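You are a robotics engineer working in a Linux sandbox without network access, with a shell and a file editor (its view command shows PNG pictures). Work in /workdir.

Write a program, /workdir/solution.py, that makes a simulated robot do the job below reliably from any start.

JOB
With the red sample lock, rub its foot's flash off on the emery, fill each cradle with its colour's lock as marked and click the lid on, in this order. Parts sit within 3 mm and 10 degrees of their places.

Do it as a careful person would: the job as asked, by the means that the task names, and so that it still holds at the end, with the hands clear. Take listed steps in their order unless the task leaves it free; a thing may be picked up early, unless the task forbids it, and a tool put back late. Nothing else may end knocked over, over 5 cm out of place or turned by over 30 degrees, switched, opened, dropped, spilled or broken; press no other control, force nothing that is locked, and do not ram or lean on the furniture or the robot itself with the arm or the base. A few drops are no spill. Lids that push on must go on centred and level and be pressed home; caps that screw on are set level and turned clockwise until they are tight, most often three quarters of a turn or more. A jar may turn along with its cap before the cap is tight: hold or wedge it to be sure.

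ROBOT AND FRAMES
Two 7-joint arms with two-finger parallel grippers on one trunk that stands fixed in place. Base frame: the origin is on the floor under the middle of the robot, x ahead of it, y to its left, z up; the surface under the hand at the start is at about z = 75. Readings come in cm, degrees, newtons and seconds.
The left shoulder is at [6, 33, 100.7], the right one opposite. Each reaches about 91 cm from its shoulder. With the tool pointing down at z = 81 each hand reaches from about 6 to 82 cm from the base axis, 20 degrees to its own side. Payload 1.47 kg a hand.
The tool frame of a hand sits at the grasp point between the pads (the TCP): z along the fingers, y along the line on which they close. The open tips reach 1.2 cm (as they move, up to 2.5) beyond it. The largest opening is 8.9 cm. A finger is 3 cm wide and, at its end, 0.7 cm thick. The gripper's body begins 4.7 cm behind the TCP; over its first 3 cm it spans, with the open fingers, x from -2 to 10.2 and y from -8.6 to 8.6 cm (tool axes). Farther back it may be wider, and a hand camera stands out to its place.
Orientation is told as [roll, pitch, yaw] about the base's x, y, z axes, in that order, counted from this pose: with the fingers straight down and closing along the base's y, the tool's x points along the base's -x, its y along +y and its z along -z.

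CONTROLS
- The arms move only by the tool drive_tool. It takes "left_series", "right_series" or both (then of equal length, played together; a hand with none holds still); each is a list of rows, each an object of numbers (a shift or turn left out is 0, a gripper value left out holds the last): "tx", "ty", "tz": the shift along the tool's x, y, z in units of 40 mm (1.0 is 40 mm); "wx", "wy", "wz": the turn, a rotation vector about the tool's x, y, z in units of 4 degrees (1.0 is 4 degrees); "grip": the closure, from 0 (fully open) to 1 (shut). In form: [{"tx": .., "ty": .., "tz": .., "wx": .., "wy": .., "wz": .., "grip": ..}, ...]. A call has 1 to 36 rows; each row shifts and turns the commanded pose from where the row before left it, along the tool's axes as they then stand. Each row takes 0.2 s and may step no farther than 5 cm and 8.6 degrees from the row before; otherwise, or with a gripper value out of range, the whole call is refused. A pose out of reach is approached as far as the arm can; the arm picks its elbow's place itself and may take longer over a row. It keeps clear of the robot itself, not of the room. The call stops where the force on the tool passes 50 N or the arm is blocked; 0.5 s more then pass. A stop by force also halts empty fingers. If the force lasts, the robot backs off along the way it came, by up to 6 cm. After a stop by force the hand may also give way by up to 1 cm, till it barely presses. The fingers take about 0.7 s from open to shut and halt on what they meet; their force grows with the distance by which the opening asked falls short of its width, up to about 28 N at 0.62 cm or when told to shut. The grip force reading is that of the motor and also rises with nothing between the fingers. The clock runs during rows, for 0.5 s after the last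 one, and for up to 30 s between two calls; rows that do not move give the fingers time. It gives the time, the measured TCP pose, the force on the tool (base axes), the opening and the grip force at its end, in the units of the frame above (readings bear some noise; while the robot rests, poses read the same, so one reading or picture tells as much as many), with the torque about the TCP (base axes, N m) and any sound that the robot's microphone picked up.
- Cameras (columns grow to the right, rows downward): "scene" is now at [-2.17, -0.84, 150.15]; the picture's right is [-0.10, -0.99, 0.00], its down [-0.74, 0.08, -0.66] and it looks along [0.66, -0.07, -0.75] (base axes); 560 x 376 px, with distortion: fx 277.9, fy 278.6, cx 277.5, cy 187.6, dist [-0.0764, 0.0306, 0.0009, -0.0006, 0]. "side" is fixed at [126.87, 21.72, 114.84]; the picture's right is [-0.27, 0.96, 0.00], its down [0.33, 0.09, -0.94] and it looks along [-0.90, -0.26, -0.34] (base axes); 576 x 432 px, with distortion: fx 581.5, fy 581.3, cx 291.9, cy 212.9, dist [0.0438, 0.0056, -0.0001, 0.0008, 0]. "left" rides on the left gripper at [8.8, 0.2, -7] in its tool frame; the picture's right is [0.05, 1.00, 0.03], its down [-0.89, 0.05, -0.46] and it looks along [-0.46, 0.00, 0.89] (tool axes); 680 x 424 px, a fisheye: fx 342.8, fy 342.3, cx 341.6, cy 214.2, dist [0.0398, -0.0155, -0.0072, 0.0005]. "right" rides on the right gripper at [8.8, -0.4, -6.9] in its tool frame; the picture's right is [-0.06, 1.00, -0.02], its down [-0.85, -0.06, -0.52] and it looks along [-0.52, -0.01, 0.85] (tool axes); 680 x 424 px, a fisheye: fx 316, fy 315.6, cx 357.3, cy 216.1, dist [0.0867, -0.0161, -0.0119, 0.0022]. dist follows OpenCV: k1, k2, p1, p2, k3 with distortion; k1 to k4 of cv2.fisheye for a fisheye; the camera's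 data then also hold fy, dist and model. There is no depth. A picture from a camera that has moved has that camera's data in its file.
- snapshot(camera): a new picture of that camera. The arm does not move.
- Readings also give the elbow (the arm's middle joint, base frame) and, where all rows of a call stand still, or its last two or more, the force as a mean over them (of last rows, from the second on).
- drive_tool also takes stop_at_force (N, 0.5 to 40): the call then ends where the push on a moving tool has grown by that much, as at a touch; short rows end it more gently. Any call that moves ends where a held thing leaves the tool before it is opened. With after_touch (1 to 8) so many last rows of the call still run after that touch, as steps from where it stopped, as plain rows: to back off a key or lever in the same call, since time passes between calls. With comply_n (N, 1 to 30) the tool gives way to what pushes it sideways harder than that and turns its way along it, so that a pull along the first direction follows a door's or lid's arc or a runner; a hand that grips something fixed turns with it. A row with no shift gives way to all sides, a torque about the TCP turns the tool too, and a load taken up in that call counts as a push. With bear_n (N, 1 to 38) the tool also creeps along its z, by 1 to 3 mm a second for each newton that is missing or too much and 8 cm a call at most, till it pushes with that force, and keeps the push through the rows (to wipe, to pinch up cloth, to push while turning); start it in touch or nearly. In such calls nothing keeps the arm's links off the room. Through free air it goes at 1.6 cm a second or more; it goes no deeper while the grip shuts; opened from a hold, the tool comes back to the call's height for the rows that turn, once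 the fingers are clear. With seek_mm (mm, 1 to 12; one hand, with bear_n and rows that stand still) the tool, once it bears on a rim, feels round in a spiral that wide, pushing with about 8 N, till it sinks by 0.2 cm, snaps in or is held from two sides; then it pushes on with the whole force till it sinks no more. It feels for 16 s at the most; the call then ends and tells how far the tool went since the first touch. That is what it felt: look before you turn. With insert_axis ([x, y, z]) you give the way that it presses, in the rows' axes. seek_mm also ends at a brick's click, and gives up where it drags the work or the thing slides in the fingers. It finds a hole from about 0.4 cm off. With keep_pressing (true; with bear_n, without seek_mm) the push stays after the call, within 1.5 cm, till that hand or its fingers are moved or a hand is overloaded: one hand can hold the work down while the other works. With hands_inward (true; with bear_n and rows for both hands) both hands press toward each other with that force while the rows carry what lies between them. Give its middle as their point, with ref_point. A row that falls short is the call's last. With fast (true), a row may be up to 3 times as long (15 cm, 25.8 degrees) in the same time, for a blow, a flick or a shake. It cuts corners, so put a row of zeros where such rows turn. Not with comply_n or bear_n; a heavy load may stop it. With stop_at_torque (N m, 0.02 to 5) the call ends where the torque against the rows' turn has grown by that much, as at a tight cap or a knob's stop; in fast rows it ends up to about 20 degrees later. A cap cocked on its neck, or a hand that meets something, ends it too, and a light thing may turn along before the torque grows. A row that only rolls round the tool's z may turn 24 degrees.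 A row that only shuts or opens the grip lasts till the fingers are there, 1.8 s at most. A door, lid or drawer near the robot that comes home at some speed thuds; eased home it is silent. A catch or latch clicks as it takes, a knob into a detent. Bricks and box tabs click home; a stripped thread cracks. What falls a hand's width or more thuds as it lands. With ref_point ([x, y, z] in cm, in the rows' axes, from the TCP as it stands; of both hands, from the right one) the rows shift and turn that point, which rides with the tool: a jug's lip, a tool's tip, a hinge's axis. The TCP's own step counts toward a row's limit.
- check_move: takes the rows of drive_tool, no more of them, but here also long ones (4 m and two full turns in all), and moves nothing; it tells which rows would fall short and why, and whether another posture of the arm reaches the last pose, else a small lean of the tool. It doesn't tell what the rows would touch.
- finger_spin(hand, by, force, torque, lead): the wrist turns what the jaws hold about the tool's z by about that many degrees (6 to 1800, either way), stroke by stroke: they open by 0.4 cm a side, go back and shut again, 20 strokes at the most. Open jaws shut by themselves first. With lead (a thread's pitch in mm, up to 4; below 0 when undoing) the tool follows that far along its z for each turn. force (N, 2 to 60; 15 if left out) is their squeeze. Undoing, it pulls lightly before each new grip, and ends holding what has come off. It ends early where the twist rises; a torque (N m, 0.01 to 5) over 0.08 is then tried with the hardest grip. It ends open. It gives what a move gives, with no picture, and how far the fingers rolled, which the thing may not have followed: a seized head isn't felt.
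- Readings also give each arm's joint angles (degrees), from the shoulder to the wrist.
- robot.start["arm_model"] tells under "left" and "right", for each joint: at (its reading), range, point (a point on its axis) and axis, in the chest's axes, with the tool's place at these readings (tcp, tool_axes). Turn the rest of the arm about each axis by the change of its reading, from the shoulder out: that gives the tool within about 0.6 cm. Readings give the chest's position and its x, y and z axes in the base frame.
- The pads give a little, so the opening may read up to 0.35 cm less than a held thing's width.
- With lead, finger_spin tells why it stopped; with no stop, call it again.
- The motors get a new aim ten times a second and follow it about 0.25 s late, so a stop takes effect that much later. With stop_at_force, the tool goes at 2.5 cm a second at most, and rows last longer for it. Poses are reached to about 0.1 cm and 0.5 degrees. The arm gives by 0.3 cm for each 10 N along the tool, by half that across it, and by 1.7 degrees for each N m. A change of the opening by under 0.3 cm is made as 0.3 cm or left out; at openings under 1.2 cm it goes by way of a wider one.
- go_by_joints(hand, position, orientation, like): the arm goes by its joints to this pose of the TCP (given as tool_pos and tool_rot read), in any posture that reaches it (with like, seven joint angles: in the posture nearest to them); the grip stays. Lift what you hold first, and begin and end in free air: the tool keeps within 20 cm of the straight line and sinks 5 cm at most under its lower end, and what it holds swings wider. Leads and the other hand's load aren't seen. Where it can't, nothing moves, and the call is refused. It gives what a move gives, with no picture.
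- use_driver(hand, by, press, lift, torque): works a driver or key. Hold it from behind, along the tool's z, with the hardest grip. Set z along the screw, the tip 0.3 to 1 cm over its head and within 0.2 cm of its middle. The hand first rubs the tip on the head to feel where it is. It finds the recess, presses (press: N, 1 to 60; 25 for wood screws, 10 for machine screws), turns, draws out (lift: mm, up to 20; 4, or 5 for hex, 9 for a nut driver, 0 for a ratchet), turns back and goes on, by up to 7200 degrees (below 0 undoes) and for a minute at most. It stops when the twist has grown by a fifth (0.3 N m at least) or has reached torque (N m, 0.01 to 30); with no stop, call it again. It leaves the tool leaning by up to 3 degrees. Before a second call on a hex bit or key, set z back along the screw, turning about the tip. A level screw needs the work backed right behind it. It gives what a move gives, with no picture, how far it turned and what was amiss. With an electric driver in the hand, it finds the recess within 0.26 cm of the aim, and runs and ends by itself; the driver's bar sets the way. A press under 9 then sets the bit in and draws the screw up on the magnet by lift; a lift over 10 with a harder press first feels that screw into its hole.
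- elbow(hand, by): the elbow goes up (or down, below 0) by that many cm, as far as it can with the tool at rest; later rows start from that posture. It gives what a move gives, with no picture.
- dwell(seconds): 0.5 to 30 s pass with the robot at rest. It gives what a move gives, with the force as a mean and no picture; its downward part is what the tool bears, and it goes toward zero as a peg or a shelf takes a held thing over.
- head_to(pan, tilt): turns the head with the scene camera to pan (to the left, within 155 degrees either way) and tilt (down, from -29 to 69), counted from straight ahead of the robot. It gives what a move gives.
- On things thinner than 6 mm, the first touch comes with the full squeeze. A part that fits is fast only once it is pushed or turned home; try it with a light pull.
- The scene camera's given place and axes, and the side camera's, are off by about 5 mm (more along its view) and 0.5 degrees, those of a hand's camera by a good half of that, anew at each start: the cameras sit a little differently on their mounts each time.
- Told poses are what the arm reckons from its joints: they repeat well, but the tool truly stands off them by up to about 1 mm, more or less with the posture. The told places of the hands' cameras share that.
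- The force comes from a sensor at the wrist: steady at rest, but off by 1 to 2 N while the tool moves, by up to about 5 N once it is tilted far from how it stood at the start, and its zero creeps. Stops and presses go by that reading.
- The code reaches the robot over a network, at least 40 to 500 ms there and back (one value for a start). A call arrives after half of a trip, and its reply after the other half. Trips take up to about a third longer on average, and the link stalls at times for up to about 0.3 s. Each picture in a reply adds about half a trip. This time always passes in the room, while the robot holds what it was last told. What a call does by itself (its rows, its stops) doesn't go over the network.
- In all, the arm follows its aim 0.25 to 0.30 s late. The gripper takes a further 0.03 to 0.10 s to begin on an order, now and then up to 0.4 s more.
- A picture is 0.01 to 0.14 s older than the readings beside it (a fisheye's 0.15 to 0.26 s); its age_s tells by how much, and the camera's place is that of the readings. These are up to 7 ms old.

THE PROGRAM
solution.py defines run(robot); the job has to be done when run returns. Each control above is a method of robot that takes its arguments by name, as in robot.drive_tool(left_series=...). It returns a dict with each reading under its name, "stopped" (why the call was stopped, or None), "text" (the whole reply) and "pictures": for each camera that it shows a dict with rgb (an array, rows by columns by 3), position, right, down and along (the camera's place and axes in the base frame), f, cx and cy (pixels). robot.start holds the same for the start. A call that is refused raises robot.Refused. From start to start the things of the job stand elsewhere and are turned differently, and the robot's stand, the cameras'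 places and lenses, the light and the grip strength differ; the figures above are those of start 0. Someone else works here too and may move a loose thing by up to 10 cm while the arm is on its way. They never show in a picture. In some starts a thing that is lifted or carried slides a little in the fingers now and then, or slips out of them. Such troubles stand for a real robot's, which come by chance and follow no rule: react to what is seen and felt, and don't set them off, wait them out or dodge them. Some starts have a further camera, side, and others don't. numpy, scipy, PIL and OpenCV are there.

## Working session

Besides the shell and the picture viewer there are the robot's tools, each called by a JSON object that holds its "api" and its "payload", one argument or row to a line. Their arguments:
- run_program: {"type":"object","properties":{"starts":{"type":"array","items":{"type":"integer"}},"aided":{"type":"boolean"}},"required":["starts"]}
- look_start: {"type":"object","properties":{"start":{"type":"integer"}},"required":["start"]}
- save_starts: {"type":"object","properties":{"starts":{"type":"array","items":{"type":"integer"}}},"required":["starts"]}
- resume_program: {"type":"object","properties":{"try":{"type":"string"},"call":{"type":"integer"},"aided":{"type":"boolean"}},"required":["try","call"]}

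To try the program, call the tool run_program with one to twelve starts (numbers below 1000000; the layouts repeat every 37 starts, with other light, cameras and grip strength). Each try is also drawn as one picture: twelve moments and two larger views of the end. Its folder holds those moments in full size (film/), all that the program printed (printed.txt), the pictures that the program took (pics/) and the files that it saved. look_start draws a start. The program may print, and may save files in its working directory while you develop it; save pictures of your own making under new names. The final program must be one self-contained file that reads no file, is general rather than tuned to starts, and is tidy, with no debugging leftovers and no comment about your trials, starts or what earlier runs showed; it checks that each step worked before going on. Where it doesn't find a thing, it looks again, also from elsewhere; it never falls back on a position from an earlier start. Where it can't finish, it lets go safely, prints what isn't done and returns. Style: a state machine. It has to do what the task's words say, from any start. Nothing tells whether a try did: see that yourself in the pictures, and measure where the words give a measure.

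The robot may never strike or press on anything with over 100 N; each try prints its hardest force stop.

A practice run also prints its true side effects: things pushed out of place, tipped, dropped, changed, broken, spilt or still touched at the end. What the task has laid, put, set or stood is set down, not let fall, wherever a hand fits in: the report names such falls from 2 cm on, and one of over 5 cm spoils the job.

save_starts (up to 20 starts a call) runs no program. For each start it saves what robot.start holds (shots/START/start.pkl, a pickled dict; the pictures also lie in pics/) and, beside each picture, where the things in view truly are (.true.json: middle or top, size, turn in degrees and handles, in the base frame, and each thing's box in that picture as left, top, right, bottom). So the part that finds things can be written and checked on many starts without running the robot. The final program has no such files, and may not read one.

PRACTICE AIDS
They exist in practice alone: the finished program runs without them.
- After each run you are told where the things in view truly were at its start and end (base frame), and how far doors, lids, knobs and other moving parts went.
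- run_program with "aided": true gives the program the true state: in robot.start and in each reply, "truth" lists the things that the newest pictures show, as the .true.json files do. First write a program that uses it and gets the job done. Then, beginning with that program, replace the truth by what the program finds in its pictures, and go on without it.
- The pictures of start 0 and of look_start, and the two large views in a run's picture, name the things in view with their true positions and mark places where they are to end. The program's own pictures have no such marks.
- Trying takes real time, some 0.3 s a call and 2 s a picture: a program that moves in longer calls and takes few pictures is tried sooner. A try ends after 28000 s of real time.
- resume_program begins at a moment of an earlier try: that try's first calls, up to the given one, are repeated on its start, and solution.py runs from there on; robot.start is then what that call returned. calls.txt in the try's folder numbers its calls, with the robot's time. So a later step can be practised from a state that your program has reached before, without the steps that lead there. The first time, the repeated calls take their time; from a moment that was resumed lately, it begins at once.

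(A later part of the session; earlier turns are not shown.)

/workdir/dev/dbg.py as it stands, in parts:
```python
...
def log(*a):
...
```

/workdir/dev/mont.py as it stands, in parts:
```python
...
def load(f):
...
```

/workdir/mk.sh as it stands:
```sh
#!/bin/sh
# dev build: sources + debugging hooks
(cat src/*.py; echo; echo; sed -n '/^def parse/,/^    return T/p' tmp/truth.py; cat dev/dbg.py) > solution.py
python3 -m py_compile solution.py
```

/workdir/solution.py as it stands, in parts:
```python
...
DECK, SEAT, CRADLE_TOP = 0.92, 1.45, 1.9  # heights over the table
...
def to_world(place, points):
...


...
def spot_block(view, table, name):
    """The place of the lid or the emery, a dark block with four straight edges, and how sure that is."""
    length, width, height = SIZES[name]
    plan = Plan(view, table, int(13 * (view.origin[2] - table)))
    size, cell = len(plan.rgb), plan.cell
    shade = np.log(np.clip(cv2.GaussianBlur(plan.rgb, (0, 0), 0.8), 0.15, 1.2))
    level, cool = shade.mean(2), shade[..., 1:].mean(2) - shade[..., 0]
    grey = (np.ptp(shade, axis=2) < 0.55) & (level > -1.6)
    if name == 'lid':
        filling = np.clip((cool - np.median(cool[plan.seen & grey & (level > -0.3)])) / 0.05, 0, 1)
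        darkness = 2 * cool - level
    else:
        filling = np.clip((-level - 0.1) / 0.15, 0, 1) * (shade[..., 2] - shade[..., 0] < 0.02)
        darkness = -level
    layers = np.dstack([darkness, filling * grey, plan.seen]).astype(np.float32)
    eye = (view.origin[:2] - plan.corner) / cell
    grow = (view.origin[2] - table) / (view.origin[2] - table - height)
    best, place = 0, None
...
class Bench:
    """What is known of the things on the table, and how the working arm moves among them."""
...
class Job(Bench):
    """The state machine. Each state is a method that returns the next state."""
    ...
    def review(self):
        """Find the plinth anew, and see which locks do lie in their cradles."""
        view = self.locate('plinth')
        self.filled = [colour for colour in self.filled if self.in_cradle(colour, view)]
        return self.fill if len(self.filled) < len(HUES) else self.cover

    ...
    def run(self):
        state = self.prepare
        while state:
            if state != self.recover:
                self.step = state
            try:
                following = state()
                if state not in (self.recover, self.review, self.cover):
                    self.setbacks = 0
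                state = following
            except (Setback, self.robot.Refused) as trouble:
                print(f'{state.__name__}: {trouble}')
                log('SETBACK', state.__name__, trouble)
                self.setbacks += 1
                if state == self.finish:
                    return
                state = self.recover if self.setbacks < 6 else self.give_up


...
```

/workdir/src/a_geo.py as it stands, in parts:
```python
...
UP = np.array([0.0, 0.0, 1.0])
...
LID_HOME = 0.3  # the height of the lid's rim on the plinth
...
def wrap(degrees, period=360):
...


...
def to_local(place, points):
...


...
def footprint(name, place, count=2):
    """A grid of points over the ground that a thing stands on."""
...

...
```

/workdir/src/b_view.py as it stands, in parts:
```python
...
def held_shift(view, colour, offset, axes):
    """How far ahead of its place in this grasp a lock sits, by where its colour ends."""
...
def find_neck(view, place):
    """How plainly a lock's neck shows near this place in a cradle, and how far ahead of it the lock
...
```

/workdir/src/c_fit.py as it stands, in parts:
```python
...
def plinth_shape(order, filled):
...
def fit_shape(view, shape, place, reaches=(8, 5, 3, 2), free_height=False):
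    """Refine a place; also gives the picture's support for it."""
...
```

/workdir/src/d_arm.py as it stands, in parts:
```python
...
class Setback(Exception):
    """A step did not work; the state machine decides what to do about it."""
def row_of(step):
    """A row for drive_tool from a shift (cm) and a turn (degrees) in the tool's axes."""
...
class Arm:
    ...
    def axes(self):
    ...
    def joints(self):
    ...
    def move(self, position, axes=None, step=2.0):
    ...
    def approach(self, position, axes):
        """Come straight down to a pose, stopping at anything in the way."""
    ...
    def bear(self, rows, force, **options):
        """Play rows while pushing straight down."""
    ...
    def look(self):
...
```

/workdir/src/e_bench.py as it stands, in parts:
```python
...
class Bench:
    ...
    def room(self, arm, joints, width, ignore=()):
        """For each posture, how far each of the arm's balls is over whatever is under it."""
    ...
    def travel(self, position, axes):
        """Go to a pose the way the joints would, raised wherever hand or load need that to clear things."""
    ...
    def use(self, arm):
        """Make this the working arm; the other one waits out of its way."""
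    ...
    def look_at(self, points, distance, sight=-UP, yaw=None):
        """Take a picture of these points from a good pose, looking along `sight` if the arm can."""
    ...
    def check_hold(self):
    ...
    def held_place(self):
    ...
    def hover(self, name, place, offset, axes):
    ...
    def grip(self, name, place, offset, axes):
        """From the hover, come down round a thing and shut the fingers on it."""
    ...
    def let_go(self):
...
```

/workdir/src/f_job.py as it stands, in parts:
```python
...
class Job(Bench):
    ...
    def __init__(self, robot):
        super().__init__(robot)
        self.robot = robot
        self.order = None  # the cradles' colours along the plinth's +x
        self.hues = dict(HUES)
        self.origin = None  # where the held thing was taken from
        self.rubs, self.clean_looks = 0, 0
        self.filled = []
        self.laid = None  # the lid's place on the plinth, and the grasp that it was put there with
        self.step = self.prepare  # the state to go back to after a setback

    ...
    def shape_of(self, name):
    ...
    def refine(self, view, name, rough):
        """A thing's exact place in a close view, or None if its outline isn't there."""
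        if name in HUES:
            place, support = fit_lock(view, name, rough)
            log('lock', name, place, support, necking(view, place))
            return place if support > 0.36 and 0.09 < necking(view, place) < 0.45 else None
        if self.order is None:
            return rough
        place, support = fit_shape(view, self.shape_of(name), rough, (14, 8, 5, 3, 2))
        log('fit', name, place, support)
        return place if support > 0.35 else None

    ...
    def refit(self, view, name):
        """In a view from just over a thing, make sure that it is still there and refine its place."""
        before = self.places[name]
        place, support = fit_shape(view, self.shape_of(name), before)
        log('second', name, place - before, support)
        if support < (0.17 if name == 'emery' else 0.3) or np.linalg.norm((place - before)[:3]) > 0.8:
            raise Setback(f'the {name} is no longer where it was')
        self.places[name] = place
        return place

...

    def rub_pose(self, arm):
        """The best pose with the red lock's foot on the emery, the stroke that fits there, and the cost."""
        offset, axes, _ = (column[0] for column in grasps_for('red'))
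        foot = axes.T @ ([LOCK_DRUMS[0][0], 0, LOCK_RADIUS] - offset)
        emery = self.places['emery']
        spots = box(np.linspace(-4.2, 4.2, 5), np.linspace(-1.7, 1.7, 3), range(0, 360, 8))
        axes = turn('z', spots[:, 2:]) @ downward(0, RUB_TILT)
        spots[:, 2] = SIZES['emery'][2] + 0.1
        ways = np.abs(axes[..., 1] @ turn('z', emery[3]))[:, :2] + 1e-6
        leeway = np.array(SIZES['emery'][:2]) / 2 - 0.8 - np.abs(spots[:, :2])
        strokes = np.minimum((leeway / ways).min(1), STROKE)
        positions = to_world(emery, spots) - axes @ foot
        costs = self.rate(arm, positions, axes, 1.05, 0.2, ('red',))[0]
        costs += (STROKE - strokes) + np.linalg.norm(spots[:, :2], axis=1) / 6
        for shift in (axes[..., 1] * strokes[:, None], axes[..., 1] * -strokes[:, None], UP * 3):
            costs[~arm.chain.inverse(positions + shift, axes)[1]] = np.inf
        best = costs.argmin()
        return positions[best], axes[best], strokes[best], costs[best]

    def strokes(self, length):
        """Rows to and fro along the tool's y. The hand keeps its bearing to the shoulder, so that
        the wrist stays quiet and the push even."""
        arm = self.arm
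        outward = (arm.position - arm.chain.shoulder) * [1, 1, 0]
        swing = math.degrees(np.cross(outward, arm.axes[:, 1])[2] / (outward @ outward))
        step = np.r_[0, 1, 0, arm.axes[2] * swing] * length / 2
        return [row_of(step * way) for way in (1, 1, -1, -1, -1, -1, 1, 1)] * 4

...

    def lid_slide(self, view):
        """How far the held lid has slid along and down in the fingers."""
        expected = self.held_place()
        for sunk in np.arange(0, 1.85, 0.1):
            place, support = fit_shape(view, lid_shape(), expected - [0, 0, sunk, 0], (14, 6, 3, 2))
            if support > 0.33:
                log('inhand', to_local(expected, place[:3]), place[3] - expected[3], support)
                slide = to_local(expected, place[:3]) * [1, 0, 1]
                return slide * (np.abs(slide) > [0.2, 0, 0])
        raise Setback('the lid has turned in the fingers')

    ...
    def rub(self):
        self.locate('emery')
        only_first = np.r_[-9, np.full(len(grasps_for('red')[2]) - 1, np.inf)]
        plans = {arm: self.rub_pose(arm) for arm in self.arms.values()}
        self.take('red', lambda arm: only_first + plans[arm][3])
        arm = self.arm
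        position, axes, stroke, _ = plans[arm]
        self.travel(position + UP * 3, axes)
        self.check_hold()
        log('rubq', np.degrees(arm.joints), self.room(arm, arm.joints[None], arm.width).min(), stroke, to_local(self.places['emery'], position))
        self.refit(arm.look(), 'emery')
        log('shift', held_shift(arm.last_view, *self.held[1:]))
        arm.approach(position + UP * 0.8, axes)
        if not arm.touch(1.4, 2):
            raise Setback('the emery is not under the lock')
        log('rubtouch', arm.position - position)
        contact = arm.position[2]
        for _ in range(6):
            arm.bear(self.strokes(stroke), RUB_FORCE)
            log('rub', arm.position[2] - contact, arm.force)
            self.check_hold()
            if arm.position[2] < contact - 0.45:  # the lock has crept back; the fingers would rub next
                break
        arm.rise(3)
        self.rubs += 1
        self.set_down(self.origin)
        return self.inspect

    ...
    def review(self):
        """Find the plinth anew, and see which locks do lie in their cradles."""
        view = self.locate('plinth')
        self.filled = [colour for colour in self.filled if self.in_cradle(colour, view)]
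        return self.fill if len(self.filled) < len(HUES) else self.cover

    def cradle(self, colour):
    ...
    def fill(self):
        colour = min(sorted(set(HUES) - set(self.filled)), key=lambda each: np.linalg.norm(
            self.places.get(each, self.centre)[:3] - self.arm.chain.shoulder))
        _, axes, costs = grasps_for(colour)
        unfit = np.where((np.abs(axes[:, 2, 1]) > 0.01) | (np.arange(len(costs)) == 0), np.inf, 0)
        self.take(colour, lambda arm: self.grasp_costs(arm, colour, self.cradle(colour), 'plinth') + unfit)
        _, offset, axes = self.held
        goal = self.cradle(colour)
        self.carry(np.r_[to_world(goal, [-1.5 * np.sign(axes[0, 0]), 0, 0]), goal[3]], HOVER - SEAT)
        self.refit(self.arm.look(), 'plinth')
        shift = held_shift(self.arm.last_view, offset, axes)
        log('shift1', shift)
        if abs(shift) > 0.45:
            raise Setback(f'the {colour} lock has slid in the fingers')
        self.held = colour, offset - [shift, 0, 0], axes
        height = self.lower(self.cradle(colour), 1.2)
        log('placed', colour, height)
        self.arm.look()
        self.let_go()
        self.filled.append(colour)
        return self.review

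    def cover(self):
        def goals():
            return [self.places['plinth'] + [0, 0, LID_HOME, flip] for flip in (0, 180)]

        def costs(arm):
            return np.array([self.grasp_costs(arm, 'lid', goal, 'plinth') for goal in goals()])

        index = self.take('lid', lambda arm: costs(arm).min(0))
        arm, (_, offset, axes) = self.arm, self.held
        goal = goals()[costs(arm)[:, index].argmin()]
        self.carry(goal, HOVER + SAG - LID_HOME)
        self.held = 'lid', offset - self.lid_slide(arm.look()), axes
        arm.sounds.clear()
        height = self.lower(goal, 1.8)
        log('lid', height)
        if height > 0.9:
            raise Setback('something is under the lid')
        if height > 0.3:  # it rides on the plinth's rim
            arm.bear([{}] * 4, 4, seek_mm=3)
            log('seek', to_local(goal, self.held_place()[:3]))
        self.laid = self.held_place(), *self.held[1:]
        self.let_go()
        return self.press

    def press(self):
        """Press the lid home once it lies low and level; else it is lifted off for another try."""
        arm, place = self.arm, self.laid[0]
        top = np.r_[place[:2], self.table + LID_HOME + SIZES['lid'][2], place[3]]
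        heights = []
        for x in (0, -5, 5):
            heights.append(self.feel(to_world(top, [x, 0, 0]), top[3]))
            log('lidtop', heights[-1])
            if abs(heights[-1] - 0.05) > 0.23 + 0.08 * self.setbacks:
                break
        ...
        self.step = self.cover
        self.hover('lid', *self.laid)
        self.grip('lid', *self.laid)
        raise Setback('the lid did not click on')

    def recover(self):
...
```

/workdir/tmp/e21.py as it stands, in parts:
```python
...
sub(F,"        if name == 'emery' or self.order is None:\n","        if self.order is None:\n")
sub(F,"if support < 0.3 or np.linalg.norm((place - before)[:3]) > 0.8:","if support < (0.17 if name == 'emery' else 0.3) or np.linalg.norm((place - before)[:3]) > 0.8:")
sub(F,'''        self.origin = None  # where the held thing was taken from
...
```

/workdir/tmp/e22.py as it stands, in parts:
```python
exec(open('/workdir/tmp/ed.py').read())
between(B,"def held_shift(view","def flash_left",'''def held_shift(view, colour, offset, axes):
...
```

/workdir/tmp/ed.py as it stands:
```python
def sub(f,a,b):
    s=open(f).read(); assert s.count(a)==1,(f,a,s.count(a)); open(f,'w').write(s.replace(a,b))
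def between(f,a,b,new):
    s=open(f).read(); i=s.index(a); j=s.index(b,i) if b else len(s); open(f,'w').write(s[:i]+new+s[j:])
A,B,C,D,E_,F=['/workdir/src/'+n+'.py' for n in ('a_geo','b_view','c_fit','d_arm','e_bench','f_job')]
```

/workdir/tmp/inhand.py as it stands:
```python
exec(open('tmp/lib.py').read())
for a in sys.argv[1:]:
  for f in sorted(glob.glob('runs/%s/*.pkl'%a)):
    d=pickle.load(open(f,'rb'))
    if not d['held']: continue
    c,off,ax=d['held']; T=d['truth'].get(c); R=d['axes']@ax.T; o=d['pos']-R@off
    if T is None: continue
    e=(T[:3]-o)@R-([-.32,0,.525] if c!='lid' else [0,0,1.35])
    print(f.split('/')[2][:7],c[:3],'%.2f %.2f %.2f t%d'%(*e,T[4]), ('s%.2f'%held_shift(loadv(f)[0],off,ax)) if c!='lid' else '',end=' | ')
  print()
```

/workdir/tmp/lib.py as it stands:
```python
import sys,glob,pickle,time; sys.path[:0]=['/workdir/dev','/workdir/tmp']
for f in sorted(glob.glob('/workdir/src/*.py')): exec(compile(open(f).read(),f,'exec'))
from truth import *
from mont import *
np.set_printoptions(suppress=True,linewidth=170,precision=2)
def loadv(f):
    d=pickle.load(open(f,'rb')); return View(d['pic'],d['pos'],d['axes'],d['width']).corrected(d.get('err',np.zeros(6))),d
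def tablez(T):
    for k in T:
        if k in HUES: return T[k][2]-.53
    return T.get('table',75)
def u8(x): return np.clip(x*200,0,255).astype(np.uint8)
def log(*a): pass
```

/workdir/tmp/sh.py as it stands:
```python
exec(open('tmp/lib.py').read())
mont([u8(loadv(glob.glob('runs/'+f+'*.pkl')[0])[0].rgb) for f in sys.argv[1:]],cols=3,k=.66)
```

```bash
cd /workdir && cat > tmp/e23.py <<'EOF'
exec(open('/workdir/tmp/ed.py').read())
sub(F,"fit_shape(view, self.shape_of(name), rough, (14, 8, 5, 3, 2))","fit_shape(view, self.shape_of(name), rough, (14, 8, 5, 3, 2), name == 'plinth')")
sub(F,"fit_shape(view, self.shape_of(name), before)","fit_shape(view, self.shape_of(name), before, free_height=name == 'plinth')")
sub(F,"if support < (0.17 if name == 'emery' else 0.3) or","if support < 0.3 or")
sub(F,"        self.laid = None  # the lid's place on the plinth, and the grasp that it was put there with\n",
"        self.laid = {}  # for each thing put on the plinth: the arm, the origin, its place and the grasp\n")
between(F,"        step = np.r_[0, 1, 0, arm.axes[2] * swing]","    def lid_slide",'''        count = 4 if length > 1.4 else 2
        step = np.r_[0, 1, 0, arm.axes[2] * swing] * length / count
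        return [row_of(step * way) for way in np.repeat((1, -1, -1, 1), count)] * (8 // count)

    def in_cradle(self, colour, view):
        """Whether a lock lies in its cradle; where this view leaves doubt, as seen from right over it."""
        depth, ahead = find_neck(view, self.cradle(colour))
        log('seated', colour, depth, ahead)
        if depth > 0.2 and abs(ahead) < 0.22:
            return True
        for yaw in (None, *(self.cradle(colour)[3] + np.array([90, -90, 180]))):
            view = self.look_at(footprint(colour, self.cradle(colour)), 12, yaw=yaw)
            self.refit(view, 'plinth')
            depth, ahead = find_neck(view, self.cradle(colour))
            log('seated2', colour, depth, ahead)
            if depth > 0.12 and abs(ahead) < 0.27:
                return True
            if depth > 0.25:  # it rests on the cradle's end wall
                self.filled.remove(colour)
                self.take_back(colour)
        return False

''')
sub(F,"    def rub_pose(self, arm):",'''    def leave_on_plinth(self):
        self.laid[self.held[0]] = self.arm, self.origin, self.held_place(), *self.held[1:]
        self.let_go()

    def take_back(self, name):
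        """Grip a thing that does not sit right just as it was left, so that it can be put on anew."""
        arm, self.origin, place, *grasp = self.laid[name]
        self.use(arm)
        self.hover(name, place, *grasp)
        self.grip(name, place + [0, 0, 0.05, 0], *grasp)
        raise Setback(f'the {name} did not sit right')

    def rub_pose(self, arm):''')
sub(F,'''        self.arm.look()
        self.let_go()
''','''        self.arm.look()
        self.leave_on_plinth()
''')
sub(F,'''        self.laid = self.held_place(), *self.held[1:]
        self.let_go()
''','''        self.leave_on_plinth()
''')
sub(F,'''        self.hover('lid', *self.laid)
        self.grip('lid', *self.laid)
        raise Setback('the lid did not click on')
''','''        self.take_back('lid')
''')
sub(F,'''        arm, place = self.arm, self.laid[0]
        top = np.r_[place[:2], self.table + LID_HOME''','''        arm, _, place, *_ = self.laid['lid']
        top = np.r_[place[:2], self.places['plinth'][2] + LID_HOME''')
sub(F,"shift = held_shift(self.arm.last_view, offset, axes)","shift = held_shift(self.arm.last_view, colour, offset, axes)")
between(F,"        self.travel(position + UP * 3, axes)\n","        arm.approach(position + UP * 0.8",'''        self.travel(position + UP * 2 - axes[:, 2] * 7, axes)
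        self.refit(arm.look(), 'emery')
        arm.move(position + UP * 3, axes)
        self.check_hold()
        log('rubq', np.degrees(arm.joints), self.room(arm, arm.joints[None], arm.width).min(), stroke, to_local(self.places['emery'], position))
        log('shift', held_shift(arm.last_view, *self.held))
''')
sub(F,'''        for shift in (axes[..., 1] * strokes[:, None], axes[..., 1] * -strokes[:, None], UP * 3):''',
'''        aside = axes[..., 1] * strokes[:, None]
        for shift in (aside, -aside, UP * 2 - axes[..., 2] * 7):''')
sub(F,"        for _ in range(6):\n            arm.bear(self.strokes","        for _ in range(12):\n            arm.bear(self.strokes")
sub(F,"self.filled = [colour for colour in self.filled if self.in_cradle(colour, view)]","self.filled = [colour for colour in list(self.filled) if self.in_cradle(colour, view)]")
EOF
python3 tmp/e23.py; grep -n "setbacks" src/*.py
```

```text
src/e_bench.py:45:        self.setbacks = 0  # since the last step that was done
src/e_bench.py:177:        own = own + np.random.default_rng(self.setbacks).random(len(own)) * self.setbacks  # another way each time
src/f_job.py:385:            if abs(heights[-1] - 0.05) > 0.23 + 0.08 * self.setbacks:
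src/f_job.py:434:                    self.setbacks = 0
src/f_job.py:439:                self.setbacks += 1
src/f_job.py:442:                state = self.recover if self.setbacks < 6 else self.give_up
```

```bash
cd /workdir && cat > tmp/e24.py <<'EOF'
exec(open('/workdir/tmp/ed.py').read())
sub(E_,"        if name == 'lid':\n            arm.approach(","        if name == 'lid' or place[2] > self.table + DECK:\n            arm.approach(")
between(F,"        self.filled = [colour for colour in list","        return self.fill if",'''        for colour in self.filled:
            if not self.in_cradle(colour, view):
                self.filled.remove(colour)
                raise Setback(f'the {colour} lock is not in its cradle')
''')
sub(F,"        state = self.prepare\n        while state:","        state, patience = self.prepare, 25\n        while state:")
sub(F,"                self.setbacks += 1\n","                self.setbacks, patience = self.setbacks + 1, patience - 1\n")
sub(F,"if self.setbacks < 6 else","if self.setbacks < 6 and patience > 0 else")
EOF
python3 tmp/e24.py; cat > dev/fault.py <<'EOF'

# ---- fault injection
_n = {'lower': 0, 'carry': 0}
_lower0, _carry0 = Bench.lower, Bench.carry
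def _lower(self, place, gap):
    if self.held[0] != 'lid' and place[2] > self.table + 1:
        _n['lower'] += 1
        d = {1: 0.45, 3: -0.45, 5: 0.33}.get(_n['lower'], 0)
        if d: log('FAULT', d)
        place = np.r_[to_world(place, [d, 0, 0]), place[3]]
    return _lower0(self, place, gap)
Bench.lower = _lower
Job.rub = lambda self: self.review
EOF
./mk.sh; cat dev/fault.py >> solution.py
```

```text
(no output)
```

{"api": "run_program", "payload": {
  "starts": [15,16,19],
  "aided": true
}}

```text
start 15: the program ran to its end; ended at 650 s after 333 calls; force stops 0; side effects: none; picture: runs/022_start15/film.png
truly, at the start (base frame, cm): sample lock middle [33.7, 51.7, 75.4], turned -60.0 degrees; sample lock middle [35.0, 33.8, 75.4], turned -74.0 degrees; sample lock middle [39.6, 24.8, 75.4], turned 165.0 degrees; sample lock middle [41.5, 47.8, 75.4], turned -85.0 degrees; sample lock middle [39.0, 51.5, 75.4], turned -21.0 degrees; case lid middle [43.8, 13.0, 76.2], turned -109.0 degrees; mug middle [60.5, 1.5, 79.7], turned -86.0 degrees; red lock button middle [34.6, 52.2, 75.4], slid to -0.0 (shut 0.0, open 0.4); orange lock button middle [39.4, 52.6, 75.4], slid to -0.0 (shut 0.0, open 0.4); lid middle [74.9, 1.8, 95.9], turned 124.0 degrees; purple lock button middle [42.7, 47.9, 75.4], slid to -0.0 (shut 0.0, open 0.4); yellow lock button middle [39.3, 23.7, 75.4], slid to -0.0 (shut 0.0, open 0.4); emery pad middle [48.4, 57.5, 75.6], turned -94.0 degrees; green lock button middle [36.1, 34.1, 75.4], slid to -0.0 (shut 0.0, open 0.4); water bottle middle [74.9, 1.8, 85.5], turned 124.0 degrees; sample plinth middle [49.7, 38.9, 75.8], turned -97.0 degrees
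truly, at the end (base frame, cm): sample lock middle [50.9, 39.0, 76.8], turned 82.0 degrees; sample lock middle [51.6, 44.3, 76.8], turned 81.0 degrees; sample lock middle [51.2, 41.5, 76.8], turned 81.0 degrees; sample lock middle [50.5, 36.1, 76.8], turned 82.0 degrees; sample lock middle [50.1, 33.2, 76.8], turned 80.0 degrees; case lid middle [49.9, 39.0, 76.5], turned 83.0 degrees; yellow lock button middle [50.1, 41.7, 76.8], slid to -0.0 (shut 0.0, open 0.4); green lock button middle [50.5, 44.5, 76.8], slid to -0.0 (shut 0.0, open 0.4); red lock button middle [49.7, 39.1, 76.8], slid to -0.0 (shut 0.0, open 0.4); purple lock button middle [49.4, 36.2, 76.8], slid to -0.0 (shut 0.0, open 0.4); orange lock button middle [49.0, 33.4, 76.8], slid to -0.0 (shut 0.0, open 0.4); sample plinth middle [49.9, 39.0, 75.8], turned -97.0 degrees; emery pad middle [48.4, 57.5, 75.6], turned -94.0 degrees; springless cord lock middle [60.5, 47.7, 75.4], turned 69.0 degrees; cord lock button middle [60.9, 48.8, 75.4], slid to -0.0 (shut 0.0, open 0.4)
truly, parts that move: red lock button slides from 0 (shut) to 4 (open) mm: -0 at the start, -0 to -0 on the way, -0 at the end; orange lock button slides from 0 (shut) to 4 (open) mm: -0 at the start, -0 to -0 on the way, -0 at the end; purple lock button slides from 0 (shut) to 4 (open) mm: -0 at the start, -0 to -0 on the way, -0 at the end; yellow lock button slides from 0 (shut) to 4 (open) mm: -0 at the start, -0 to -0 on the way, -0 at the end; green lock button slides from 0 (shut) to 4 (open) mm: -0 at the start, -0 to -0 on the way, -0 at the end; cord lock button slides from 0 (shut) to 4 (open) mm: -0 at the start, -0 to -0 on the way, -0 at the end
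review: the green did not sit right
review: the yellow did not sit right

start 16: the program ran to its end; ended at 645 s after 371 calls; force stops 0; side effects: none; picture: runs/022_start16/film.png
truly, at the start (base frame, cm): sample lock middle [43.0, 33.7, 76.0], turned -18.0 degrees; sample lock middle [46.8, 39.8, 76.0], turned -103.0 degrees; sample lock middle [48.3, 26.1, 76.0], turned -171.0 degrees; sample lock middle [52.0, 41.1, 76.0], turned -97.0 degrees; sample lock middle [51.2, 35.7, 76.0], turned 15.0 degrees; case lid middle [57.5, 12.9, 76.8], turned 129.0 degrees; mug middle [65.4, -5.9, 80.6], turned -142.0 degrees; yellow lock button middle [48.5, 24.9, 76.0], slid to -0.0 (shut 0.0, open 0.4); lid middle [76.9, -8.0, 96.5], turned 99.0 degrees; water bottle middle [76.9, -8.0, 86.1], turned 99.0 degrees; red lock button middle [43.3, 34.7, 76.0], slid to -0.0 (shut 0.0, open 0.4); bowl middle [77.9, 5.4, 77.6], turned 75.0 degrees; green lock button middle [47.9, 39.6, 76.0], slid to -0.0 (shut 0.0, open 0.4); sample plinth middle [58.8, 33.8, 76.4], turned -87.0 degrees; orange lock button middle [50.9, 36.8, 76.0], slid to -0.0 (shut 0.0, open 0.4); purple lock button middle [53.1, 41.0, 76.0], slid to -0.0 (shut 0.0, open 0.4)
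truly, at the end (base frame, cm): sample lock middle [59.8, 34.1, 77.4], turned 93.0 degrees; sample lock middle [59.6, 39.5, 77.4], turned -87.0 degrees; sample lock middle [59.7, 36.7, 77.4], turned 93.0 degrees; sample lock middle [59.9, 31.3, 77.4], turned 93.0 degrees; sample lock middle [60.1, 28.3, 77.4], turned 93.0 degrees; case lid middle [58.8, 34.0, 77.1], turned -87.0 degrees; green lock button middle [58.4, 39.4, 77.4], slid to -0.0 (shut 0.0, open 0.4); yellow lock button middle [58.6, 36.7, 77.4], slid to -0.0 (shut 0.0, open 0.4); red lock button middle [58.7, 34.0, 77.4], slid to -0.0 (shut 0.0, open 0.4); purple lock button middle [58.8, 31.2, 77.4], slid to -0.0 (shut 0.0, open 0.4); sample plinth middle [58.8, 34.0, 76.4], turned -87.0 degrees; emery pad middle [61.0, 53.6, 76.2], turned -46.0 degrees; orange lock button middle [59.0, 28.2, 77.4], slid to -0.0 (shut 0.0, open 0.4)
truly, parts that move: yellow lock button slides from 0 (shut) to 4 (open) mm: -0 at the start, -0 to -0 on the way, -0 at the end; red lock button slides from 0 (shut) to 4 (open) mm: -0 at the start, -0 to -0 on the way, -0 at the end; green lock button slides from 0 (shut) to 4 (open) mm: -0 at the start, -0 to -0 on the way, -0 at the end; orange lock button slides from 0 (shut) to 4 (open) mm: -0 at the start, -0 to -0 on the way, -0 at the end; purple lock button slides from 0 (shut) to 4 (open) mm: -0 at the start, -0 to -0 on the way, -0 at the end; cord lock button slides from 0 (shut) to 4 (open) mm: -0 at the start, -0 to -0 on the way, -0 at the end
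review: the red did not sit right
review: the green did not sit right
review: the yellow did not sit right

start 19: the program ran to its end; ended at 648 s after 346 calls; force stops 0; side effects: none; picture: runs/022_start19/film.png
truly, at the start (base frame, cm): sample lock middle [65.4, 3.5, 74.6], turned -76.0 degrees; sample lock middle [55.4, -3.4, 74.6], turned -146.0 degrees; sample lock middle [58.4, -1.4, 74.6], turned 146.0 degrees; sample lock middle [69.3, 1.2, 74.6], turned 165.0 degrees; sample lock middle [60.6, -8.5, 74.6], turned -22.0 degrees; case lid middle [49.5, -27.5, 75.4], turned -156.0 degrees; yellow lock button middle [57.8, -2.4, 74.6], slid to -0.0 (shut 0.0, open 0.4); green lock button middle [56.1, -4.3, 74.6], slid to -0.0 (shut 0.0, open 0.4); red lock button middle [66.5, 3.8, 74.6], slid to -0.0 (shut 0.0, open 0.4); orange lock button middle [61.0, -7.4, 74.6], slid to -0.0 (shut 0.0, open 0.4); purple lock button middle [69.0, 0.1, 74.6], slid to -0.0 (shut 0.0, open 0.4); sample plinth middle [67.3, -13.1, 75.0], turned -125.0 degrees; mug middle [48.1, -49.0, 78.5], turned -169.0 degrees; cord lock button middle [71.4, -27.4, 74.6], slid to -0.0 (shut 0.0, open 0.4); lid middle [52.8, -60.0, 95.1], turned 76.0 degrees; cord lock middle [72.5, -27.5, 74.6], turned -6.0 degrees
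truly, at the end (base frame, cm): sample lock middle [65.4, 3.5, 74.6], turned -76.0 degrees; sample lock middle [71.6, -9.1, 76.3], turned 51.0 degrees; sample lock middle [58.4, -1.4, 74.6], turned 146.0 degrees; sample lock middle [69.3, 1.2, 74.6], turned 165.0 degrees; sample lock middle [65.4, -18.4, 76.4], turned 59.0 degrees; case lid middle [49.5, -27.5, 75.4], turned -156.0 degrees; lid middle [52.8, -60.0, 95.1], turned 76.0 degrees; mug middle [48.1, -49.0, 78.5], turned -169.0 degrees; water bottle middle [52.8, -60.0, 84.7], turned 76.0 degrees; bowl middle [62.5, -49.4, 76.3], turned 44.0 degrees
truly, parts that move: yellow lock button slides from 0 (shut) to 4 (open) mm: -0 at the start, -0 to -0 on the way, -0 at the end; green lock button slides from 0 (shut) to 4 (open) mm: -0 at the start, -0 to -0 on the way, -0 at the end; red lock button slides from 0 (shut) to 4 (open) mm: -0 at the start, -0 to -0 on the way, -0 at the end; orange lock button slides from 0 (shut) to 4 (open) mm: -0 at the start, -0 to -0 on the way, -0 at the end; purple lock button slides from 0 (shut) to 4 (open) mm: -0 at the start, -0 to -0 on the way, -0 at the end; cord lock button slides from 0 (shut) to 4 (open) mm: -0 at the start, -0 to -0 on the way, -0 at the end
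review: the green did not sit right
review: the green is not in the hand
review: the orange is not in the hand
fill: the orange is not to be seen
fill: the orange is not to be seen
fill: the orange is not to be seen
fill: the orange is not to be seen
fill: the orange is not to be seen
Not done: rubbing the red lock's flash off, filling the red cradle, filling the orange cradle, filling the yellow cradle, filling the green cradle, filling the purple cradle, clicking the lid on
```

```bash
cd /workdir && for s in 15 16 19; do grep -E "FAULT|seated2|SETBACK|MOVED|placed|route|CALL" runs/022_start$s/log.txt | cut -c1-110 | tr '\n' ';'; echo; echo; done; python3 - <<'EOF'
exec(open('/workdir/tmp/lib.py').read())
for s in (16,19):
  last={}
  for f in sorted(glob.glob('/workdir/runs/022_start%d/*.pkl'%s)):
    d=pickle.load(open(f,'rb'))
    for c in ('green','orange'):
        T=d['truth'].get(c)
        if T is not None and (c not in last or np.abs(last[c]-T).max()>1.5) : print(s,f.split('/')[-1][:18],c,T); last[c]=T
EOF
```

```text
#15 route green left 31 None;#17 FAULT 0.45;#17 placed green 0.45;#20 seated2 green 0.46 0.25;#21 route red left 31 None;#23 placed red 0.27;#26 seated2 green 0.59 0.25;#27 route yellow left 4 None;#29 FAULT -0.45;#29 placed yellow 0.41;#32 seated2 green 0.61 0.35;#32 SETBACK review the green did not sit right;#33 MOVED green [51.00 44.30 77.00 172.00 78.00] [34.90 33.80 75.40 16.00 90.00];#35 seated2 yellow 0.20 -0.45;#36 seated2 yellow 0.37 -0.40;#36 SETBACK review the yellow did not sit right;#37 MOVED yellow [51.50 41.40 77.10 173.00 106.00] [39.60 24.80 75.40 255.00 90.00];#39 route green left 37 None;#41 placed green 0.29;#44 route yellow left 4 None;#46 FAULT 0.33;#46 placed yellow 0.25;#48 MOVED red [50.70 38.70 76.80 172.00 90.00] [50.70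 39.00 76.80 172.00 90.00];#49 route orange left 1 None;#51 placed orange 0.46;#54 route purple left 37 None;#56 placed purple 0.29;#59 route lid left 0 None;#61 CALL snap | None [49.83 39.01 80.15] 0.00;

#11 route red left 1 None;#13 FAULT 0.45;#13 placed red 0.40;#16 seated2 red 0.39 0.65;#16 SETBACK review the red did not sit right;#18 MOVED red [59.10 33.80 77.60 183.00 81.00] [43.00 33.90 76.00 73.00 90.00];#19 route red left 4 None;#21 placed red 0.21;#24 route green left 7 None;#26 FAULT -0.45;#26 placed green 0.44;#29 seated2 green 0.46 -0.30;#29 SETBACK review the green did not sit right;#31 MOVED green [59.70 39.40 77.70 183.00 105.00] [46.80 39.80 76.00 -13.00 90.00];#32 route green left 7 None;#34 placed green 0.24;#37 route yellow left 1 None;#39 FAULT 0.33;#39 placed yellow 0.40;#42 seated2 yellow 0.54 0.30;#42 SETBACK review the yellow did not sit right;#43 MOVED yellow [59.30 36.70 77.60 183.00 78.00] [48.20 26.00 76.00 -80.00 90.00];#43 MOVED red [59.70 33.80 77.40 183.00 90.00] [59.70 34.10 77.40 183.00 90.00];#45 route yellow left 4 None;#47 placed yellow 0.19;#50 route orange left 1 None;#52 placed orange 0.45;#55 route purple left 7 None;#57 placed purple 0.37;#60 seated2 orange 0.44 -0.05;#61 route lid left 0 None;#63 CALL snap | None [58.90 34.09 80.88] 0.00;

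#9 route green right 4 None;#13 FAULT 0.45;#13 placed green 0.46;#16 seated2 green 0.67 0.45;#16 SETBACK review the green did not sit right;#19 MOVED green [71.00 -8.80 76.20 145.00 77.00] [55.50 -3.50 74.60 -56.00 90.00];#19 route green right 31 None;#21 placed green 0.60;#24 seated2 green 0.52 -0.30;#24 SETBACK review the green is not in the hand;#24 CALL None | stopped in row 2 (right hand): the held thing left the tool; the commanded pose is now the mea;#27 route orange right 31 None;#29 FAULT -0.45;#29 placed orange 0.69;#32 seated2 orange 0.43 -0.55;#32 SETBACK review the orange is not in the hand;#32 CALL None | stopped in row 2 (right hand): the held thing left the tool; the commanded pose is now the mea;#47 SETBACK fill the orange is not to be seen;#61 SETBACK fill the orange is not to be seen;#75 SETBACK fill the orange is not to be seen;#89 SETBACK fill the orange is not to be seen;#103 SETBACK fill the orange is not to be seen;

16 000_calibrate-surv green [ 46.8  39.8  76.  -13.   90. ]
16 000_calibrate-surv orange [ 51.2  35.7  76.  105.   90. ]
16 026_fill-<module>. green [ 58.   39.3  80.1 183.   90. ]
16 027_fill-<module>. green [ 59.8  39.4  77.9 183.   90. ]
16 028_locate-review. green [ 59.7  39.4  77.7 183.  105. ]
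16 031_locate-review. green [ 46.8  39.8  76.  -13.   90. ]
16 034_fill-<module>. green [ 57.9  39.4  80.1 184.   90. ]
16 035_fill-<module>. green [ 59.4  39.3  77.7 184.   90. ]
16 036_locate-review. green [59.5 39.4 77.4  3.  90. ]
16 052_fill-<module>. orange [ 58.7  28.4  80.1 184.   90. ]
16 053_fill-<module>. orange [ 60.   28.5  77.9 183.   90. ]
19 000_calibrate-surv green [ 55.4  -3.4  74.6 -56.   90. ]
19 000_calibrate-surv orange [60.6 -8.5 74.6 68.  90. ]
19 013_fill-<module>. green [ 70.   -8.   78.8 144.   90. ]
19 014_fill-<module>. green [ 70.9  -8.8  76.5 144.   90. ]
19 015_locate-review. green [ 71.   -8.8  76.2 145.   77. ]
19 019_locate-take.pk green [ 55.5  -3.5  74.6 -56.   90. ]
19 021_fill-<module>. green [ 72.8 -10.1  78.5 144.   88. ]
19 022_fill-<module>. green [ 71.5  -9.3  76.5 144.   88. ]
19 023_locate-review. green [ 71.6  -9.2  76.3 143.  105. ]
19 026_locate-review. green [ 71.6  -9.1  76.3 141.  104. ]
19 029_fill-<module>. orange [ 66.1 -19.1  78.7 144.   87. ]
19 030_fill-<module>. orange [ 65.3 -18.5  76.5 144.   87. ]
19 031_locate-review. orange [ 65.3 -18.5  76.4 144.  106. ]
19 033_locate-recover orange [ 65.4 -18.4  76.4 149.  107. ]
```

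```bash
cd /workdir && sed -i 's/held_shift(loadv(f)\[0\],off,ax)/held_shift(loadv(f)[0],c,off,ax)/' tmp/inhand.py && python3 tmp/inhand.py 022_start19 022_start15 022_start16; grep -E "table|ground|calib|second" runs/022_start19/log.txt | tr '\n' ';'; grep -n -m3 -i "force" runs/022_start19/calls.txt | cut -c1-400; sed -n 40,44p runs/022_start19/calls.txt | cut -c1-300
```

```text
013_fil gre 0.18 -0.07 0.11 t90 s0.06 | 014_fil gre 0.14 -0.07 0.05 t90 s-0.01 | 021_fil gre -0.29 -0.04 -0.06 t88 s-0.13 | 022_fil gre -0.09 -0.01 -0.09 t88 s0.12 | 029_fil ora -0.02 0.01 -0.14 t87 s0.12 | 030_fil ora -0.15 -0.02 -0.17 t87 s0.22 | 
017_fil gre 0.01 0.04 0.09 t90 s0.08 | 018_fil gre -0.11 0.01 0.01 t90 s0.05 | 023_fil red 0.06 0.07 0.13 t90 s0.06 | 024_fil red 0.04 0.05 0.04 t90 s0.06 | 029_fil yel -0.15 0.13 0.07 t91 s-0.05 | 030_fil yel -0.13 0.08 0.09 t91 s-0.32 | 041_fil gre -0.01 0.02 0.05 t90 s0.13 | 042_fil gre -0.12 0.09 0.06 t90 s0.05 | 046_fil yel -0.24 0.04 0.05 t90 s-0.05 | 047_fil yel -0.12 0.05 0.04 t90 s-0.04 | 051_fil ora -0.09 0.03 0.03 t90 s-0.04 | 052_fil ora -0.06 0.07 0.09 t90 s0.00 | 056_fil pur 0.04 0.05 0.12 t90 s0.05 | 057_fil pur -0.08 0.06 0.04 t91 s0.07 | 061_cov lid 0.07 0.08 0.16 t0  | 
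013_fil red -0.00 0.10 -0.00 t90 s-0.01 | 014_fil red 0.06 0.15 -0.02 t90 s0.02 | 021_fil red 0.02 0.08 -0.08 t90 s0.01 | 022_fil red -0.03 0.11 -0.06 t90 s-0.64 | 026_fil gre -0.10 0.11 0.02 t90 s-0.02 | 027_fil gre -0.01 0.12 -0.00 t90 s-0.04 | 034_fil gre -0.10 0.07 -0.03 t90 s0.00 | 035_fil gre -0.10 0.13 -0.03 t90 s-0.06 | 039_fil yel -0.06 0.11 -0.05 t90 s0.01 | 040_fil yel -0.09 0.13 -0.00 t90 s-0.04 | 047_fil yel -0.09 0.11 -0.02 t90 s0.04 | 048_fil yel -0.11 0.08 -0.02 t90 s-0.70 | 052_fil ora -0.12 0.04 0.05 t90 s-0.02 | 053_fil ora -0.03 0.07 -0.01 t90 s-0.02 | 057_fil pur -0.11 0.09 -0.02 t90 s-0.02 | 058_fil pur -0.05 0.06 0.02 t90 s-0.05 | 063_cov lid 0.15 -0.03 -0.07 t0  | 
#1 calib left [0.07 -0.01 0.11 0.07 0.04 -0.05] 0.75;#7 table 74.10 -0.18;#11 calib right [0.31 -0.02 0.18 0.09 -0.12 0.08] 0.70;#12 second green [-0.04 0.03 0.00 -0.76] 0.75;#12 ground -0.04;#13 second plinth [-0.06 -0.07 -0.18 -0.01] 0.78;#16 second plinth [0.03 -0.06 -0.13 0.04] 0.69;#20 second green [0.04 -0.29 0.00 0.37] 0.76;#20 ground -0.05;#21 second plinth [-0.03 -0.05 -0.08 -0.14] 0.75;#24 second plinth [-0.01 -0.08 -0.07 -0.09] 0.74;#28 second orange [0.00 0.03 0.00 0.25] 0.78;#28 ground -0.05;#29 second plinth [-0.03 0.02 -0.14 0.02] 0.73;#32 second plinth [-0.01 -0.05 -0.07 0.19] 0.47;40 79.6 s go_by_joints
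41 82.8 s drive_tool
42 82.9 s snapshot
43 84.5 s drive_tool
44 84.7 s snapshot
```

```bash
cd /workdir && python3 - <<'EOF'
exec(open('/workdir/tmp/lib.py').read())
O=['green','yellow','red','purple','orange']
for f in sorted(glob.glob('/workdir/runs/022_start19/*.pkl'))[8:33]:
    v,d=loadv(f); T=d['truth'].get('plinth')
    if T is None: continue
    p=d['places']['plinth']; q,s=fit_shape(v,plinth_shape(O,d['filled']),p,free_height=True)
    print(f.split('/')[-1][:18],d['side'],T[:4],to_local(T[:4],p[:3]),to_local(T[:4],q[:3]),'%.2f %.2f'%(wrap(q[3]-T[3]),s),'cam',to_local(T[:4],v.origin), d['held'][1] if d['held'] else '')
EOF
python3 tmp/sh.py 022_start19/{013,014,021,022,029,030}
```

```text
008_locate-review. left [  67.3  -13.1   75.  -125. ] [ 0.01  0.07 -0.9 ] [ 0.01  0.03 -0.8 ] -0.41 0.88 cam [ 0.05 -1.07 14.89] 
009_locate-take.pk left [  67.3  -13.1   75.  -125. ] [ 0.01  0.03 -0.8 ] [ 0.01  0.03 -0.8 ] -0.41 0.00 cam [ -2.09 -14.17  11.97] 
010_calibrate-take right [  67.3  -13.1   75.  -125. ] [ 0.01  0.03 -0.8 ] [ 0.01  0.03 -0.8 ] -0.41 0.00 cam [ 7.9  -3.65 16.  ] 
011_calibrate-take right [  67.3  -13.1   75.  -125. ] [ 0.01  0.03 -0.8 ] [ 0.01  0.03 -0.8 ] -0.41 0.00 cam [ 7.9  -3.64 16.  ] 
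012_take-fill.pkl right [  67.3  -13.1   75.  -125. ] [ 0.01  0.03 -0.8 ] [ 0.01  0.03 -0.8 ] -0.41 0.00 cam [ -4.51 -21.87  14.11] 
013_fill-<module>. right [  67.3  -13.1   75.  -125. ] [ 0.01  0.03 -0.8 ] [ 0.1   0.02 -0.98] -0.42 0.78 cam [-4.73  6.81 14.16] [-0.06  0.    2.74]
014_fill-<module>. right [  67.3  -13.1   75.  -125. ] [ 0.1   0.02 -0.98] [ 0.11 -0.01 -1.01] -0.46 0.71 cam [-4.61  8.   11.89] [-0.12  0.    2.74]
015_locate-review. right [  67.3  -13.1   75.  -125. ] [ 0.1   0.02 -0.98] [ 0.1   0.03 -0.91] -0.63 0.80 cam [ 0.22 -1.17 15.12] 
016_in_cradle-revi right [  67.3  -13.1   75.  -125. ] [ 0.1   0.03 -0.91] [ 0.13  0.08 -1.04] -0.58 0.69 cam [-5.99  1.82 12.42] 
017_locate-recover right [  67.3  -13.1   75.  -125. ] [ 0.13  0.08 -1.04] [ 0.07  0.05 -0.93] -0.62 0.70 cam [20.12 -7.73 20.34] 
018_locate-review. right [  67.3  -13.1   75.  -125. ] [ 0.13  0.08 -1.04] [-0.01  0.04 -0.9 ] -0.65 0.61 cam [-0.61 -3.22 12.14] 
019_locate-take.pk right [  67.3  -13.1   75.  -125. ] [-0.01  0.04 -0.9 ] [ 0.03  0.07 -1.  ] -0.34 0.55 cam [ -1.11 -16.24  12.03] 
020_take-fill.pkl right [  67.3  -13.1   75.  -125. ] [-0.01  0.04 -0.9 ] [-0.01  0.31 -0.77] -1.67 0.00 cam [ 3.62 -5.7  10.33] 
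021_fill-<module>. right [  67.3  -13.1   75.  -125. ] [-0.01  0.04 -0.9 ] [ 0.04  0.05 -0.98] -0.80 0.75 cam [-6.59 -7.9  10.29] [-0.15  0.    2.74]
022_fill-<module>. right [  67.3  -13.1   75.  -125. ] [ 0.04  0.05 -0.98] [-0.    0.03 -0.97] -0.80 0.66 cam [-6.55 -9.37  8.3 ] [-0.02  0.    2.74]
023_locate-review. right [  67.3  -13.1   75.  -125. ] [ 0.04  0.05 -0.98] [-0.03  0.03 -0.91] -0.67 0.60 cam [-0.65 -3.17 12.1 ] 
024_in_cradle-revi right [  67.3  -13.1   75.  -125. ] [-0.03  0.03 -0.91] [ 0.04  0.07 -0.98] -0.75 0.74 cam [-6.43 -0.08 12.53] 
025_locate-recover right [  67.3  -13.1   75.  -125. ] [ 0.04  0.07 -0.98] [ 0.11  0.1  -0.89] -0.71 0.69 cam [21.42 -8.21 20.42] 
026_locate-review. right [  67.3  -13.1   75.  -125. ] [ 0.04  0.07 -0.98] [ 0.    0.07 -0.85] -0.75 0.61 cam [-0.67 -3.17 12.06] 
027_locate-take.pk right [  67.3  -13.1   75.  -125. ] [ 0.    0.07 -0.85] [ 0.01  0.05 -0.9 ] -0.72 0.70 cam [-0.37 -9.4  12.06] 
028_take-fill.pkl right [  67.3  -13.1   75.  -125. ] [ 0.    0.07 -0.85] [ 0.07  0.1  -1.01] -0.86 0.71 cam [-10.44  -9.57  10.29] 
029_fill-<module>. right [  67.3  -13.1   75.  -125. ] [ 0.    0.07 -0.85] [-0.    0.03 -0.99] -0.73 0.73 cam [ 4.59 -8.11 10.43] [-0.09  0.    2.74]
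030_fill-<module>. right [  67.3  -13.1   75.  -125. ] [-0.    0.03 -0.99] [-0.03  0.06 -0.97] -0.60 0.68 cam [ 4.61 -9.04  8.35] [-0.21  0.    2.74]
031_locate-review. right [  67.3  -13.1   75.  -125. ] [-0.    0.03 -0.99] [-0.02  0.05 -0.89] -0.65 0.52 cam [-0.67 -3.16 12.12] 
032_in_cradle-revi right [  67.3  -13.1   75.  -125. ] [-0.02  0.05 -0.89] [ 0.03  0.07 -0.96] -0.46 0.47 cam [ 4.28  0.64 12.49] 
```

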